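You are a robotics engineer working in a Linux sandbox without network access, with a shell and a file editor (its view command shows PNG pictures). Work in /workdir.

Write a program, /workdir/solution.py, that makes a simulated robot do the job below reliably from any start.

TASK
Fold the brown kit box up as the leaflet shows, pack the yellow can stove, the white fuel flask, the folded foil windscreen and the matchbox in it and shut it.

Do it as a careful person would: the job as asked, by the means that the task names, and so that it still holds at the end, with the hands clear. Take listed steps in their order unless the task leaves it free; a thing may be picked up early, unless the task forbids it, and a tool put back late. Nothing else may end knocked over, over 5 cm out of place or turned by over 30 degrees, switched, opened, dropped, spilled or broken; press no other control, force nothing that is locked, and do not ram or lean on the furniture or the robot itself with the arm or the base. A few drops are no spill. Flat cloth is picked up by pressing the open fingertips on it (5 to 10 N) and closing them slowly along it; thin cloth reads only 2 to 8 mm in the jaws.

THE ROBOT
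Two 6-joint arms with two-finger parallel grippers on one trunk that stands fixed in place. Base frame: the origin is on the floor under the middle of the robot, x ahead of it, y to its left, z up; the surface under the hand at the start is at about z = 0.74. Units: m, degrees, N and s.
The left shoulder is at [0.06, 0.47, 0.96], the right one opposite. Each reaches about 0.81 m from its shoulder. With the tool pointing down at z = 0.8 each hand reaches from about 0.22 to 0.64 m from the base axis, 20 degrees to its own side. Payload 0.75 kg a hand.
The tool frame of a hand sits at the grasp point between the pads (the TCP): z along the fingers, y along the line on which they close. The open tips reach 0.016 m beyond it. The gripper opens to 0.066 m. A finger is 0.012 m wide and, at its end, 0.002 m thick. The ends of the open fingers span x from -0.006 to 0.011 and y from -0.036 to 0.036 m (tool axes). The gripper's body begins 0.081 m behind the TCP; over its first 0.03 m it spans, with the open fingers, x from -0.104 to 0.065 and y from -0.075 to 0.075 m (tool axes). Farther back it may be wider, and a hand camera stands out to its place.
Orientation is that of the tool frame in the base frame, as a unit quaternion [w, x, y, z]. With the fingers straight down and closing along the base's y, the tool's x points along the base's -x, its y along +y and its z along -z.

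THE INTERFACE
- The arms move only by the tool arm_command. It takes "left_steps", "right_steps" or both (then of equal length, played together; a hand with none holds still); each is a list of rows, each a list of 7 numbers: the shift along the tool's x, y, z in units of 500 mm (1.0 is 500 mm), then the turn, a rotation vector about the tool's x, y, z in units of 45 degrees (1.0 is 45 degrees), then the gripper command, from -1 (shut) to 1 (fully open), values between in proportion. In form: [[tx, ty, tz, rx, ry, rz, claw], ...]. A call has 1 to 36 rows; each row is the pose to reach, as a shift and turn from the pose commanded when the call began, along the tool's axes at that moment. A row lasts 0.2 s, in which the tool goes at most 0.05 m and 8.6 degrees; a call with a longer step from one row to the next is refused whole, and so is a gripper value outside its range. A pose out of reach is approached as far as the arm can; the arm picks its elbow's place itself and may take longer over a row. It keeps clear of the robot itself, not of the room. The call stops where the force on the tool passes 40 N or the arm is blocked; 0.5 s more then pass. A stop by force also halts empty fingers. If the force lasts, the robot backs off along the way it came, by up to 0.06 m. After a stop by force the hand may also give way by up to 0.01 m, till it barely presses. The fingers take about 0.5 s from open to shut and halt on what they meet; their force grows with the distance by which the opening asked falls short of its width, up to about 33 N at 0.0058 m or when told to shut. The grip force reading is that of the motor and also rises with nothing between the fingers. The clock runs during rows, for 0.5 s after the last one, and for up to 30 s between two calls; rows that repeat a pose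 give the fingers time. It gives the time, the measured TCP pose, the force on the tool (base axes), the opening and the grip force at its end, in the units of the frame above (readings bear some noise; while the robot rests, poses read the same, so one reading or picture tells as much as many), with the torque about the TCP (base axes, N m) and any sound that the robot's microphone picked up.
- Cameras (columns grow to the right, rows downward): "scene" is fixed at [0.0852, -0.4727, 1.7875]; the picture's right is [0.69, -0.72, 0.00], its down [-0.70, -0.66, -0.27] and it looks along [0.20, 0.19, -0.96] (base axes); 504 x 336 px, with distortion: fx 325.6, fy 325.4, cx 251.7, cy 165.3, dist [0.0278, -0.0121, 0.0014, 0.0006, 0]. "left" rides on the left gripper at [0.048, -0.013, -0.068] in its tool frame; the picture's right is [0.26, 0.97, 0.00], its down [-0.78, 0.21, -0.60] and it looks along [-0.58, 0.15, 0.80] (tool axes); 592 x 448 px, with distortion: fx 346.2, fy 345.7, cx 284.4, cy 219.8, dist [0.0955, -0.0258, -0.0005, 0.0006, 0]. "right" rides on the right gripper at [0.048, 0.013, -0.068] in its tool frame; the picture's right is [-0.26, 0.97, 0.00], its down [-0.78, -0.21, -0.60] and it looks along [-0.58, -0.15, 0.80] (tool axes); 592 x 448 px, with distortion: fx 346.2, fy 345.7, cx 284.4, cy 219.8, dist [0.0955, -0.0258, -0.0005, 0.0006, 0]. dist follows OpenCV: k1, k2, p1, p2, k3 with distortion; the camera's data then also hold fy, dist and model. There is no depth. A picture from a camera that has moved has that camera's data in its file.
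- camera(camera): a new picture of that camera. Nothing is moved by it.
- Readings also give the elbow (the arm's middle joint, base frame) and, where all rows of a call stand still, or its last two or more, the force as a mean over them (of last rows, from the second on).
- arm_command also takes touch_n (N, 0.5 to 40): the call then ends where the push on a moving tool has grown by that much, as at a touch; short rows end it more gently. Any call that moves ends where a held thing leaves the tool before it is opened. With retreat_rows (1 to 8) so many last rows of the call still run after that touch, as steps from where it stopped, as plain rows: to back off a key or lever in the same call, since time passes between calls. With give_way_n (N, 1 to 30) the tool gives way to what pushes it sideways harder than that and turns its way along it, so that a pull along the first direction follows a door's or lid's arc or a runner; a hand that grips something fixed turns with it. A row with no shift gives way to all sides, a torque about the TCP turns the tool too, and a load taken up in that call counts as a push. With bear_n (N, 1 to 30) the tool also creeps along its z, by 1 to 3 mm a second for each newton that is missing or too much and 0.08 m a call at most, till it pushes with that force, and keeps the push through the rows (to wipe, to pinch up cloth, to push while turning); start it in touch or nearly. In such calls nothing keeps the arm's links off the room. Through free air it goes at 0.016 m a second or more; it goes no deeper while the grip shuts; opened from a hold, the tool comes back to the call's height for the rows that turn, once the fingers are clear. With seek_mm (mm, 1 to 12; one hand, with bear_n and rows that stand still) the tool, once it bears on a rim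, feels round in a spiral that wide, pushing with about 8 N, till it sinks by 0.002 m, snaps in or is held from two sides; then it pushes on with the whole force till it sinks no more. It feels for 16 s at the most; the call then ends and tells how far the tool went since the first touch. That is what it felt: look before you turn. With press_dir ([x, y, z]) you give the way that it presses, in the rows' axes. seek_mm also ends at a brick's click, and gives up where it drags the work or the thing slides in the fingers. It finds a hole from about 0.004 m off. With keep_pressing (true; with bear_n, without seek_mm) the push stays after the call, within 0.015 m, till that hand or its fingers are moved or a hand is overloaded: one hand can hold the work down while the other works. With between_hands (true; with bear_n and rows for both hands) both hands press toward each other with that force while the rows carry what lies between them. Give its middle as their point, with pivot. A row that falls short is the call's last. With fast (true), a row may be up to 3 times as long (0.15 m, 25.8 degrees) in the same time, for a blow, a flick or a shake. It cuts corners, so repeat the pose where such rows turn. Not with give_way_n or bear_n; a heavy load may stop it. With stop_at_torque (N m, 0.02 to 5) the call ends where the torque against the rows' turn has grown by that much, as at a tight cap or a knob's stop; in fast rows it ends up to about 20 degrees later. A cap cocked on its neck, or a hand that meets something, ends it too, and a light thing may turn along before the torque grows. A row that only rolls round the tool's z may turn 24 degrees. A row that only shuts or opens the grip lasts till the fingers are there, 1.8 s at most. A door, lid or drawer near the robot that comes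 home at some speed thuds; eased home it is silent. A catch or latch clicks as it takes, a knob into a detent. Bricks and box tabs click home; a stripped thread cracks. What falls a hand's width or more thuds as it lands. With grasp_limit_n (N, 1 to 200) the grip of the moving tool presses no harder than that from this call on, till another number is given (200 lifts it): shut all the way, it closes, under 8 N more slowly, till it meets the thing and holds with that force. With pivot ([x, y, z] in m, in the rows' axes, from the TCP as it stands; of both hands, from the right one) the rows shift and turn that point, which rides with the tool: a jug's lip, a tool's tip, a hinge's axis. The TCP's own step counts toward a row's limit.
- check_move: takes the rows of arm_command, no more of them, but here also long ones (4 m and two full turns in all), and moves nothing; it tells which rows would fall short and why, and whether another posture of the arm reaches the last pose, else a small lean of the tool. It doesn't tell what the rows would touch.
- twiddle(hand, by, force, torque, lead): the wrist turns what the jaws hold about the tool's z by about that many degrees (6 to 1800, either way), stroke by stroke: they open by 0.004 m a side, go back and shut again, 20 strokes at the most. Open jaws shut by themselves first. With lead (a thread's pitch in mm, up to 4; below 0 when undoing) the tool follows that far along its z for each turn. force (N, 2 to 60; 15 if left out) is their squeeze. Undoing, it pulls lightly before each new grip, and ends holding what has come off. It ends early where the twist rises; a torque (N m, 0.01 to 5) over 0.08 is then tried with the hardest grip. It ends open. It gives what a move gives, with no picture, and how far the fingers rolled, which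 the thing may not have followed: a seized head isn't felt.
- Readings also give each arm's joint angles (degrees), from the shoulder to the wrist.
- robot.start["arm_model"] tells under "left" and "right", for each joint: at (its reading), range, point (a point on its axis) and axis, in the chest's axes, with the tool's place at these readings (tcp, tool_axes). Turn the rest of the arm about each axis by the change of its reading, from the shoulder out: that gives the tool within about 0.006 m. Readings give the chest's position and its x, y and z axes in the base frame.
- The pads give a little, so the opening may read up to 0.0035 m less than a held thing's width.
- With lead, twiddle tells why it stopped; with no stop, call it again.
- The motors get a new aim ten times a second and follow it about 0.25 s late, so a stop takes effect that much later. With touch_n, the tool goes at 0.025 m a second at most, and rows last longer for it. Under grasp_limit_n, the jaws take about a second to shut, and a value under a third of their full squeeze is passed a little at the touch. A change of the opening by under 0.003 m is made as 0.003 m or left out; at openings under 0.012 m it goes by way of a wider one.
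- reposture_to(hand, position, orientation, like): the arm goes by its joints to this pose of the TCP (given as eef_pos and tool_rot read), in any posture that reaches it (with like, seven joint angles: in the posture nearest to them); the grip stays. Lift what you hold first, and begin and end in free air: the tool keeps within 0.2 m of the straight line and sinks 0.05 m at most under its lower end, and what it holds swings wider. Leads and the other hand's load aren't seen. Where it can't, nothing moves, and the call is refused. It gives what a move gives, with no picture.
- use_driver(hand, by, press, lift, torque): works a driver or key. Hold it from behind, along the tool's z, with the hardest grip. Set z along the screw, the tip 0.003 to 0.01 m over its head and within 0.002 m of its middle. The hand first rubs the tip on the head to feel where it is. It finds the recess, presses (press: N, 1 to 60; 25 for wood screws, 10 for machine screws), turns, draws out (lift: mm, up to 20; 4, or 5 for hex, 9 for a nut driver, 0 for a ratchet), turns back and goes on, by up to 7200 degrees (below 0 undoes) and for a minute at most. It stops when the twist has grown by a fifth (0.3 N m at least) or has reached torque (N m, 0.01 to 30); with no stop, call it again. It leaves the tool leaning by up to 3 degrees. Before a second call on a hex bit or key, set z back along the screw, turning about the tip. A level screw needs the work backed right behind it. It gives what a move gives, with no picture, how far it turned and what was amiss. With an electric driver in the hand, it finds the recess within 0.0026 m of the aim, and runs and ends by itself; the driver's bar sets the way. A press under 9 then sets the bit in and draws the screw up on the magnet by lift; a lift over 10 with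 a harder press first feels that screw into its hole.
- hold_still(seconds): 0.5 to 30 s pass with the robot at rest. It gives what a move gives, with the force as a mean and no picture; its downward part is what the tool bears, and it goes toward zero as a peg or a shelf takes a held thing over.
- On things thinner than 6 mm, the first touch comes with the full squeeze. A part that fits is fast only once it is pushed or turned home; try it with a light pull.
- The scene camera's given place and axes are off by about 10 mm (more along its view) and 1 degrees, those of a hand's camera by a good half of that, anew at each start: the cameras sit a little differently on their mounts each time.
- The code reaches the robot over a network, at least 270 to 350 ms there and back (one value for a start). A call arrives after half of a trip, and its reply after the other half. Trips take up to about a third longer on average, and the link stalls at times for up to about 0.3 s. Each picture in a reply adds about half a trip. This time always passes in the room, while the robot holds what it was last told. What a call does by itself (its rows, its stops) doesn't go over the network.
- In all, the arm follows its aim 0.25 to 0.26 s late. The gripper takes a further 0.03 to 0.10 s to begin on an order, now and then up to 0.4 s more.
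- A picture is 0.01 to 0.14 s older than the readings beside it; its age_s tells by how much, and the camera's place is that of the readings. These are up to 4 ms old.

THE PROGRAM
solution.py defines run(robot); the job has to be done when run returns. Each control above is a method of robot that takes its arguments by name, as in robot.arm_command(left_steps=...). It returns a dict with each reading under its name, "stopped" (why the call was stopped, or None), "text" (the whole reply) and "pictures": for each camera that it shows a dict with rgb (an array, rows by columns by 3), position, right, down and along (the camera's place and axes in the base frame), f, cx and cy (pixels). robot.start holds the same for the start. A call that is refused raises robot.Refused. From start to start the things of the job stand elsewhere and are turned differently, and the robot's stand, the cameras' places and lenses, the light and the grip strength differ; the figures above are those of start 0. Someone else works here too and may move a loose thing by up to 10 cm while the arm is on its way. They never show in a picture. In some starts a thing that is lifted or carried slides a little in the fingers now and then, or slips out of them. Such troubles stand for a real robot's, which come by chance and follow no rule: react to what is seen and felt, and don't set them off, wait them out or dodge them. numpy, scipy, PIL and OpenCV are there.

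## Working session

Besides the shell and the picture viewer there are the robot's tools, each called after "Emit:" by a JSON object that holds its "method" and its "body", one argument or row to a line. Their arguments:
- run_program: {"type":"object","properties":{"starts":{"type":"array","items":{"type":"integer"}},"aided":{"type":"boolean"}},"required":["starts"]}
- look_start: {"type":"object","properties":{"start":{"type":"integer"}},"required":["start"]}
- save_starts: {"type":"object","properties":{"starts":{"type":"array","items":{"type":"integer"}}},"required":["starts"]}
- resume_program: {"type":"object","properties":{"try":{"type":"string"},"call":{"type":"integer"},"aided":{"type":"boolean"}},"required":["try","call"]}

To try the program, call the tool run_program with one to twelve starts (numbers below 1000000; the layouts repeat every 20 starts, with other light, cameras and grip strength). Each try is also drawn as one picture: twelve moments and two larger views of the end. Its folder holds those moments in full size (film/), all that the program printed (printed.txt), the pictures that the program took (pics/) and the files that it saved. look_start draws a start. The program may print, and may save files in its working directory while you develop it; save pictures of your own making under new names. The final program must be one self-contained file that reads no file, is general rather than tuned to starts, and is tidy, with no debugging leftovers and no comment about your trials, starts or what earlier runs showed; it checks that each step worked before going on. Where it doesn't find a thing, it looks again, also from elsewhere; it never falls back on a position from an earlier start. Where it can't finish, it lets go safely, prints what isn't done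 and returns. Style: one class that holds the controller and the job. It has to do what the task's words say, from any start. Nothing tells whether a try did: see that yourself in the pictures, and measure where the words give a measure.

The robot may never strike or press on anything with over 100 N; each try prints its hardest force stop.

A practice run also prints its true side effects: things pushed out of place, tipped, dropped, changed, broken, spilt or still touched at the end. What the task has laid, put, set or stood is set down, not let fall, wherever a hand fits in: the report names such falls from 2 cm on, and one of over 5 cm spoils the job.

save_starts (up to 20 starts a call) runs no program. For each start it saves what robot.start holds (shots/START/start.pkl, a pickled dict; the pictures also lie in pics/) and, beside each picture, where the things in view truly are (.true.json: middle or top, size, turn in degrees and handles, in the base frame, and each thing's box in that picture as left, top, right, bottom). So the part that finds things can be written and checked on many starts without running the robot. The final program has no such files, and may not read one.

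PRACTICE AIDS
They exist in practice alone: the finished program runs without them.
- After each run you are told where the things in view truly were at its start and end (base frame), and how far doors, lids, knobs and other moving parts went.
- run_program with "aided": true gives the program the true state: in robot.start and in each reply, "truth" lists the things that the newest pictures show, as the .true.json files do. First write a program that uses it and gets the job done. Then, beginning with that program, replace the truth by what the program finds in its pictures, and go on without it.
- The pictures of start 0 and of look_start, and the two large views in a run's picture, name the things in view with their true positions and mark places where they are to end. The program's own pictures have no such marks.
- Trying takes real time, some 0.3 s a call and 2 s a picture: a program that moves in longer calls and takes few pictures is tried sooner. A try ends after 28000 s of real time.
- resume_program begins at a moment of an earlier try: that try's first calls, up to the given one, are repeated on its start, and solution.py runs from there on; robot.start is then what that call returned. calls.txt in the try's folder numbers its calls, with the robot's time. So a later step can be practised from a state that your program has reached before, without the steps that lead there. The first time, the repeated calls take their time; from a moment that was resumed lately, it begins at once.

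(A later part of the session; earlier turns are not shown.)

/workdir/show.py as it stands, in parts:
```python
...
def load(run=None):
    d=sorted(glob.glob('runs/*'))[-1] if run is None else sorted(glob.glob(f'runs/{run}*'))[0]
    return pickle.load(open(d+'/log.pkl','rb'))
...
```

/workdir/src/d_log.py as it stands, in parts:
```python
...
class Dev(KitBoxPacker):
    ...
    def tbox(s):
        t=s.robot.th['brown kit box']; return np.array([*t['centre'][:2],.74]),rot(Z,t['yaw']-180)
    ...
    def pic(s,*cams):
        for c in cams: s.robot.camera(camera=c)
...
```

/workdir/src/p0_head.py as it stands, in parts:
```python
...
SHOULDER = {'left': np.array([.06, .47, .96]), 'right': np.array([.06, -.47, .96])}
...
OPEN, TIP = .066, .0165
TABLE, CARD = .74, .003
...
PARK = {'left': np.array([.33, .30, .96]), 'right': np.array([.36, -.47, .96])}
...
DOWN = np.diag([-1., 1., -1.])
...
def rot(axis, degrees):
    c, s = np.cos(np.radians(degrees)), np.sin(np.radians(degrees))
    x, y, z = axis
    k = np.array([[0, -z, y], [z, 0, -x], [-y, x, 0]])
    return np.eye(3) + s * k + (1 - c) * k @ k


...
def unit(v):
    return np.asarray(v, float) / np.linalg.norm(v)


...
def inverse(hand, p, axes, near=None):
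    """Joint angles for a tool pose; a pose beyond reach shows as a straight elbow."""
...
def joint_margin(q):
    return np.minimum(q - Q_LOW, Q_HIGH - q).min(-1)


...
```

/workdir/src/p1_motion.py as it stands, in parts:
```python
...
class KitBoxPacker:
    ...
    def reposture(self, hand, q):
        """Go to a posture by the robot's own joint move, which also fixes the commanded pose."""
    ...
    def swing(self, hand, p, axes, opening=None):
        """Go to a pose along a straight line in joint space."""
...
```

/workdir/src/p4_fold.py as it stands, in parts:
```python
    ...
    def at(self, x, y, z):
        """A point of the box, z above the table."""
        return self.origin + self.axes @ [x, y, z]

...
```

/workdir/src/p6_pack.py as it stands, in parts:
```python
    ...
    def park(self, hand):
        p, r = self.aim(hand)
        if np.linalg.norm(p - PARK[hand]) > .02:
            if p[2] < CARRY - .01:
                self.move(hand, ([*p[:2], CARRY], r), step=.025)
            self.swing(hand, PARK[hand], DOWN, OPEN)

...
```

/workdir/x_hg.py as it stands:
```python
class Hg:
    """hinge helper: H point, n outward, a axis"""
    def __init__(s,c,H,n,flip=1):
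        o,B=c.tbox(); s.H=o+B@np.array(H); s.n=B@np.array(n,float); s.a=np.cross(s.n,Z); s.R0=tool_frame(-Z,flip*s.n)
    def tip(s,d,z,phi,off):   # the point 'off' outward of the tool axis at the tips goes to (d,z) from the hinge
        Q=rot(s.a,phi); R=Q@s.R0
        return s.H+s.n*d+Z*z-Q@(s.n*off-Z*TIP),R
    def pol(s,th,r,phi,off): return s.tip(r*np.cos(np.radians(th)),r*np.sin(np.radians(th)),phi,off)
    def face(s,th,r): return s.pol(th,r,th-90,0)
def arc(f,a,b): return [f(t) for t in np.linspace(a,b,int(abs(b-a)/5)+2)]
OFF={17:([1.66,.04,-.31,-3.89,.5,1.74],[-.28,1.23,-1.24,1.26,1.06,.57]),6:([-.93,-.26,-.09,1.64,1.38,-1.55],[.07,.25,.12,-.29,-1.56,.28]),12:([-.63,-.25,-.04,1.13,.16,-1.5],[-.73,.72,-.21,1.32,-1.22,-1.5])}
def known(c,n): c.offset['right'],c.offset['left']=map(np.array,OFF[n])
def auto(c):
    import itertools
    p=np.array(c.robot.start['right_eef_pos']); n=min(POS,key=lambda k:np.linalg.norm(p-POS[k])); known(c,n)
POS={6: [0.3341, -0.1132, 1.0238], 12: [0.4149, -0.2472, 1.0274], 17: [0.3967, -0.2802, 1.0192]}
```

```bash
cd /workdir; cat t_track.py; cat dev.py show.py lay.py
```

```text
import numpy as np, cv2
from scipy.spatial.transform import Rotation as Rot
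from scipy.ndimage import gaussian_filter1d
from dev import proj,Rz
Z=.743
def mir(P): return [(-x,y) for x,y in P][::-1]
arc=[(.093,-.155),(.106,-.1615),(.118,-.173),(.128,-.188),(.1345,-.204)]
half=[(0,.206),(.036,.206),None,(.039,.2088),(.067,.2088),None,(.071,.206),(.0895,.206),(.0925,.156),None,(.1,.1512),(.136,.1512),(.147,.131),(.147,.0935),None,(.149,.0935),(.149,-.0935),None,(.147,-.0935),(.147,-.131),(.136,-.1512),(.1,-.1512),None,*arc,(.1345,-.3095),(.092,-.327),None,(.086,-.333),(.0755,-.3775),(0,-.3775)]
E=[]
for a,b in zip(half,half[1:]):
    if a and b: E+=[(a,b,'o'),((-b[0],b[1]),(-a[0],a[1]),'o')]
for s in(1,-1):
    E+=[((s*.0965,-.093),(s*.0965,.093),'c'),((s*.1,.0935),(s*.148,.0935),'c'),((s*.1,-.0935),(s*.148,-.0935),'c'),((s*.092,-.155),(s*.092,-.33),'c')]
for y,w in((.0965,.035),(-.0965,.093),(-.1495,.09),(-.332,.088)): E.append(((-w,y),(w,y),'c'))
for s in(1,-1): E+=[((s*.0985,.096),(s*.0985,.148),'c'),((s*.0985,-.096),(s*.0985,-.148),'c'),((s*.036,.09),(s*.071,.09),'c')]
def samples(step=.004):
    P=[];T=[];K=[];I=[]
    for i,(a,b,k) in enumerate(E):
        a,b=np.array(a),np.array(b); L=np.linalg.norm(b-a); n=int(L/step+.3)
        for j in range(n): P.append([*(a+(b-a)*(j+.5)/n),0]); T.append([*(b-a)/L,0]); K.append(k); I.append(i)
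    return np.array(P),np.array(T),np.array(K),np.array(I)
def campose(pic): return np.array([pic['right'],pic['down'],pic['along']]).T,np.array(pic['position'])
def orth(R): u,s,v=np.linalg.svd(R); return u@v
def track(pic,c,yaw,rng,sig=(.008,.008,.006,.035,.035,.035),passes=((60,2.5),(14,1.2),(6,1))):
    R,p=campose(pic); R=orth(R); P,T,K,I=samples(); B=Rz(yaw); P=P@B.T+[c[0],c[1],Z]; T=T@B.T
    rgb=pic['rgb'].astype(np.float32); lum=np.log(rgb@np.float32([.2,.5,.3])+8)
    bl=cv2.GaussianBlur(rgb,(0,0),1.5); ok=((bl[...,0]-bl[...,2])>.25*bl[...,0])&(bl[...,0]>bl[...,1])&(bl[...,0]>70)
    ok=cv2.erode(ok.astype(np.uint8),np.ones((7,7),np.uint8),borderValue=0).astype(np.float32)
    piv=p+R@[0,0,.09]; sig=np.array(sig)
    def cam(x): D=Rot.from_rotvec(x[3:]).as_matrix(); return D@R,piv+D@(p-piv)+x[:3]
    x=np.zeros(6)
    for W,sm in passes:
        uv=proj(pic,P,*cam(x)); t=proj(pic,P+T*1e-3,*cam(x))-uv; sc=np.linalg.norm(t,axis=1); 
        v=(uv[:,0]>-W/2)&(uv[:,0]<lum.shape[1]+W/2)&(uv[:,1]>-W/2)&(uv[:,1]<lum.shape[0]+W/2)&(sc>0)&(sc<20)
        uv,t,k=uv[v],t[v]/sc[v,None],K[v]; n=np.c_[t[:,1],-t[:,0]]
        J=np.stack([((proj(pic,P[v],*cam(x+np.eye(6)[j]*1e-5))-uv)*n).sum(1)/1e-5 for j in range(6)],1)
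        d=np.arange(-W-8,W+9); g=(uv[:,None,None]+d[None,:,None,None]*n[:,None,None]+np.arange(-4,5)[None,None,:,None]*t[:,None,None]).astype(np.float32).reshape(len(uv),-1,2)
        pr=cv2.remap(lum,g[...,0],g[...,1],cv2.INTER_LINEAR).reshape(len(uv),len(d),-1).mean(2)
        m=cv2.remap(ok,g[...,0],g[...,1],cv2.INTER_NEAREST).reshape(len(uv),len(d),-1).min(2)
        st=gaussian_filter1d(pr,1.3,axis=1,order=1)-gaussian_filter1d(pr,5,axis=1,order=1); va=gaussian_filter1d(pr,2.5,axis=1,order=2)
        m2=cv2.erode(m,np.ones((1,9),np.uint8))
        S=np.where((k=='o')[:,None],np.tanh(st/.015),np.tanh(va/.003)*.7).clip(0)**2*m2; S=np.where(m2>0,S,S[m2>0].mean()*2)
        def score(X,S):
            dd=((X-x)@J.T+W+8).clip(0,len(d)-1.001); i=dd.astype(int); f=dd-i; r=np.arange(len(S))
            return (S[r,i]*(1-f)+S[r,i+1]*f).sum(1)*.5-.5*((X/sig)**2).sum(1)
        Hs=np.diag(sig**-2.); X=x[None]
        for s in np.geomspace(W/2.5,.5,10):
            Ss=gaussian_filter1d(S,max(s/3,.3),axis=1); Lc=np.linalg.cholesky(np.linalg.inv(Hs+J.T@J/len(J)*6/s**2))
            X=np.vstack([X,X[rng.integers(len(X),size=1500)]+rng.normal(size=(1500,6))@Lc.T]); sc=score(X,Ss); X=X[np.argsort(-sc)[:30 if s>3 else 8]]
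        best=sc.max(); x0=x; x=X[0]
    dd=(x-x0)@J.T; idx=np.round(dd+W+8).astype(int).clip(0,len(d)-1); hit=S[np.arange(len(S)),idx]; seen=m2[np.arange(len(S)),idx]>0
    return x,cam(x),best,(hit[seen]>.3).mean(),seen.sum(),np.sqrt(np.diag(np.linalg.inv(Hs+J[seen].T@J[seen]/10)))
import numpy as np, cv2, pickle, json
from PIL import Image
from scipy.spatial.transform import Rotation as Rot
def Rz(a): return Rot.from_euler('z',a,degrees=True).as_matrix()
def proj(pic,P,R=None,p=None):
    if R is None: R=np.array([pic['right'],pic['down'],pic['along']]).T; p=np.array(pic['position'])
    c=(P-p)@R; x=c[...,0]/c[...,2]; y=c[...,1]/c[...,2]
    k1,k2,p1,p2,k3=pic['dist']; r2=x*x+y*y; d=1+k1*r2+k2*r2*r2
    u=pic['f']*(x*d+2*p1*x*y+p2*(r2+2*x*x))+pic['cx']; v=pic['fy']*(y*d+p1*(r2+2*y*y)+2*p2*x*y)+pic['cy']
    bad=(c[...,2]<.01)|(r2>1.6)
    return np.stack([np.where(bad,-1e4,u),np.where(bad,-1e4,v)],-1)
def ortho(pic,c,yaw,xr=(-.2,.2),yr=(-.42,.26),res=.0005,z=.743,R=None,p=None):
    ys=np.arange(yr[1],yr[0],-res); xs=np.arange(xr[1],xr[0],-res)
    Y,X=np.meshgrid(ys,xs); P=np.stack([X,Y,0*X],-1)@Rz(yaw).T+[c[0],c[1],z]
    uv=proj(pic,P,R,p).astype(np.float32)
    return cv2.remap(pic['rgb'],uv[...,0],uv[...,1],cv2.INTER_CUBIC)
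def grid(ims,n):
    h=max(i.shape[0] for i in ims); w=max(i.shape[1] for i in ims)
    out=np.zeros((h*((len(ims)+n-1)//n),w*n,3),np.uint8)
    for k,i in enumerate(ims): out[k//n*h:k//n*h+i.shape[0],k%n*w:k%n*w+i.shape[1]]=i[...,:3]
    return out
def save(im,name='v/a.png',scale=1):
    if scale!=1: im=cv2.resize(im,None,fx=scale,fy=scale,interpolation=cv2.INTER_AREA if scale<1 else cv2.INTER_CUBIC)
    Image.fromarray(im).save(name)
import sys,glob
from dev import *
def load(run=None):
    d=sorted(glob.glob('runs/*'))[-1] if run is None else sorted(glob.glob(f'runs/{run}*'))[0]
    return pickle.load(open(d+'/log.pkl','rb'))
if __name__=='__main__':
    a=sys.argv[1:]; L=load(None if a[0]=='-' else a[0]); sc=float(a[1]); n=int(a[2]); sel=[int(i) for i in a[3:]]
    ims=[]
    for o in L[1:]:
        for c,p in (o.get('pictures') or {}).items():
            if sel and o['n'] not in sel: continue
            im=(p['rgb'][::-1,::-1] if c!='scene' else cv2.resize(p['rgb'],(592,395))).copy(); cv2.putText(im,f"{o['n']}{c[0]}",(5,30),0,1,(0,255,0),2); ims.append(im)
    save(grid(ims,n),scale=sc)
from dev import *
import glob
ims=[]
def truth(i):
    T={}
    for f in glob.glob(f'shots/{i}/pics/*.true.json'):
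        d=json.load(open(f)); d=d if isinstance(d,list) else d.get('things',d)
        for t in d: T[t['name']]=t
    return T
if __name__=='__main__':
  names=set()
  for i in range(20):
    s=pickle.load(open(f'shots/{i}/start.pkl','rb')); T=truth(i); names|=set(T)
    im=ortho(s['pictures']['scene'],(0,0),0,xr=(0,.9),yr=(-1,.45),res=.003,z=.74).copy()
    px=lambda x,y:(int((.45-y)/.003),int((.9-x)/.003))
    from t_track import E
    b=T['brown kit box']; B=Rz(b['yaw']-180)[:2,:2]
    for a,c,k in E:
        if k=='o': cv2.line(im,px(*(B@a+b['centre'][:2])),px(*(B@c+b['centre'][:2])),(255,0,0),1)
    cv2.circle(im,px(.06,-.47),int(.585/.003),(0,255,255),1); cv2.circle(im,px(.06,.47),int(.75/.003),(0,255,0),1)
    cv2.putText(im,str(i),(5,25),0,.9,(0,255,0),2); ims.append(im)
  save(grid(ims,4)); print([n for n in names if not n.startswith('brown')])
```

```bash
cd /workdir; python3 - <<'E'
from show import *
L=load('097_start6')
print([(o['n'],c[0]) for o in L[1:] for c in (o.get('pictures') or {}) if c!='scene'])
p=L[0]['pictures']['right']; print({k:v for k,v in p.items() if k!='rgb'})
o=[o for o in L[1:] if o.get('pictures')][3]; print(o.keys()); 
for t in o['truth'][:6]: print(t)
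E
```

```text
[(4, 'r'), (6, 'r'), (17, 'r'), (26, 'r'), (36, 'r'), (38, 'r'), (60, 'r'), (77, 'r'), (94, 'r'), (103, 'r'), (125, 'r'), (145, 'r'), (163, 'r'), (173, 'r'), (190, 'r'), (199, 'r'), (216, 'r'), (218, 'r'), (241, 'r'), (266, 'r'), (277, 'r'), (290, 'r'), (313, 'r'), (321, 'r'), (338, 'r'), (347, 'r'), (368, 'r'), (386, 'r'), (388, 'r'), (396, 'r'), (398, 'r'), (409, 'r'), (419, 'r'), (421, 'r'), (432, 'r'), (434, 'r'), (446, 'r'), (456, 'r'), (458, 'r'), (469, 'r'), (480, 'r'), (482, 'r'), (508, 'r'), (525, 'r'), (544, 'r'), (562, 'r'), (571, 'r'), (573, 'r'), (589, 'r'), (605, 'r'), (621, 'r'), (623, 'r'), (632, 'r'), (641, 'r'), (650, 'r'), (660, 'r'), (667, 'l'), (670, 'l'), (673, 'r'), (676, 'r'), (679, 'r'), (682, 'r'), (685, 'r'), (699, 'r'), (701, 'r'), (710, 'r'), (712, 'r'), (724, 'r'), (734, 'r'), (759, 'r'), (776, 'r'), (795, 'r'), (804, 'r'), (806, 'r'), (829, 'r'), (847, 'r'), (856, 'r'), (877, 'r'), (895, 'r'), (897, 'r'), (919, 'r'), (940, 'r'), (959, 'r'), (961, 'l'), (963, 'r'), (969, 'l'), (984, 'r'), (986, 'r'), (993, 'r'), (1008, 'r'), (1013, 'l'), (1032, 'r'), (1034, 'r'), (1039, 'r'), (1052, 'r'), (1059, 'l'), (1072, 'r'), (1074, 'r'), (1081, 'r'), (1097, 'r'), (1104, 'l'), (1119, 'r'), (1121, 'r'), (1128, 'r'), (1144, 'r'), (1146, 'r'), (1156, 'r'), (1166, 'r'), (1182, 'r'), (1192, 'r'), (1195, 'r'), (1215, 'r'), (1219, 'r')]
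{'position': array([ 0.2872, -0.0997,  1.092 ]), 'right': array([ 0.2494,  0.9682, -0.0207]), 'down': array([ 0.7847, -0.1895,  0.5902]), 'along': array([ 0.5674, -0.1635, -0.807 ]), 'f': 346.2, 'cx': 284.4, 'cy': 219.8, 'fy': 345.7, 'dist': array([ 0.0955, -0.0258, -0.0005,  0.0006,  0.    ]), 'model': 'radial', 'age_s': 0.017}
dict_keys(['stopped', 'text', 'taken', 'truth', 'pictures', 'call', 'n', 'args', 'snap'])
{'name': 'brown kit box', 'centre': [0.315, -0.181, 0.741], 'size': [0.193, 0.193, 0.003], 'yaw': -174.0, 'tilt': 0, 'foot_top_z': [0.74, 0.743]}
{'name': 'yellow can stove', 'centre': [0.43, 0.078, 0.772], 'size': [0.058, 0.058, 0.045], 'yaw': 160.0, 'tilt': 0, 'foot_top_z': [0.749, 0.794]}
{'name': 'brown kit box inside', 'top': [0.315, -0.183, 0.743], 'size': [0.166, 0.156], 'yaw': -174.0}
{'name': 'white fuel flask', 'centre': [0.424, 0.177, 0.761], 'size': [0.086, 0.046, 0.024], 'yaw': 160.0, 'tilt': 0, 'foot_top_z': [0.749, 0.773]}
{'name': 'folded foil windscreen', 'centre': [0.453, 0.256, 0.758], 'size': [0.095, 0.04, 0.018], 'yaw': 160.0, 'tilt': 0, 'foot_top_z': [0.749, 0.767]}
{'name': 'matchbox', 'centre': [0.35, 0.108, 0.757], 'size': [0.053, 0.036, 0.017], 'yaw': -110.0, 'tilt': 0, 'foot_top_z': [0.749, 0.766]}
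```

```bash
cd /workdir && python3 show.py 097_start6 0.75 3 26 77 218 388 458 573 701 897 1144
```

```text
(no output)
```

View /workdir/v/a.png

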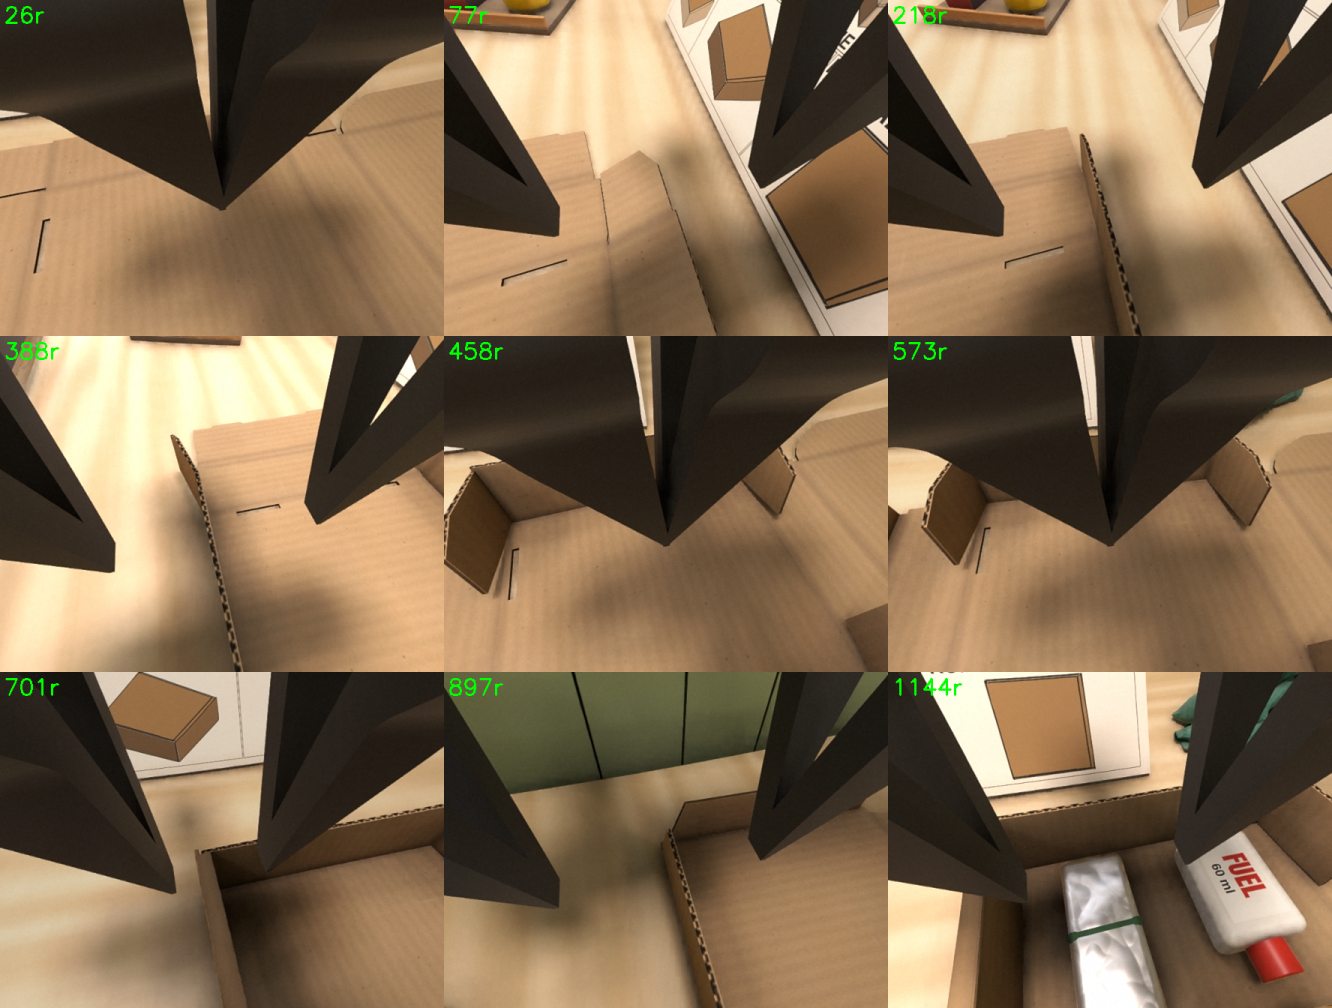

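```bash
cd /workdir && cat > e28.py <<'E'
def view_pose(hand,point,distance,bearing=0,lean=0):
    axes=rot(Z,bearing)@rot(Y,-lean)@DOWN; s=1 if hand=='right' else -1
    return point-axes@(np.array([.048,.013*s,-.068])+unit([-.4,-.12*s,.91])*distance),axes
def look(c,hand,*a,tag=''):
    p,r=view_pose(hand,*a); q=inverse(hand,p,r)
    if joint_margin(q)<5 or q[4]<15 or p[0]<.24 or p[1]<-.72: print('skip',hand,np.round(a[0],2),a[1:],np.round(q),file=c.robot.out); return False
    st=c.swing(hand,p,r,OPEN); c.pic(hand); c.robot.log[-1]['tag']=tag; print(hand,tag,a[1:],np.round(q),st,file=c.robot.out); return True
def job(c):
    c.reposture('left',inverse('left',PARK['left'],DOWN))
    h='right'; c.reposture(h,inverse(h,*view_pose(h,np.array([.4,-.36,TABLE]),.45)))
    look(c,h,np.array([.4,-.36,TABLE]),.45,tag='high'); c.origin,c.axes=c.tbox()
    for pt,d,b,l in (((0,0),.3,0,0),((0,.08),.24,70,0),((0,.05),.28,100,20),((0,0),.26,135,-15),((0,-.25),.28,0,-20),((0,-.27),.24,-70,0),((0,-.1),.28,-100,20),((0,.1),.2,-40,-10)):
        look(c,h,c.at(*pt,0),d,b,l,tag='cal')
    c.park(h); c.pic('scene'); h='left'; pt=c.at(0,.1,0); to=pt-SHOULDER[h]; b0=np.degrees(np.arctan2(to[1],to[0]))
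    for db,d0 in((0,.4),(-35,.3),(35,.3),(0,.2)):
        for d,l in[(d,l) for d in np.arange(d0,.6,.04) for l in(0,10,20,30)]:
            if joint_margin(inverse(h,*view_pose(h,pt,d,b0+db,l)))>8 and view_pose(h,pt,d,b0+db,l)[0][0]>.25: look(c,h,pt,d,b0+db,l,tag='cal'); break
    for pt,d,b,l in(((.42,.03),.42,-45,0),((.45,.2),.42,0,-5)): look(c,h,np.array([*pt,TABLE]),d,b,l,tag='survey')
    for k,v in c.NAMES.items():
        t=c.robot.th[v]
        for b in sorted((t['yaw']+np.array([-360,-180,0,180]))+0.,key=lambda b:abs(b+40)):
            if look(c,h,np.array(t['centre']),.19,b,0,tag=k): break
E
./mk.sh e28.py; cat mk.sh last.sh
```

```text
#!/bin/bash
cd /workdir; cat src/p[0-8]*.py src/d_log.py x_hg.py $1 > solution.py; python3 -c "import ast;ast.parse(open('solution.py').read())"
#!/bin/bash
# usage: last.sh [k]  -> out.txt of the k-th last run
cd /workdir; d=$(ls -d runs/* | tail -${1:-1} | head -1); echo "== $d"; cat $d/out.txt
```

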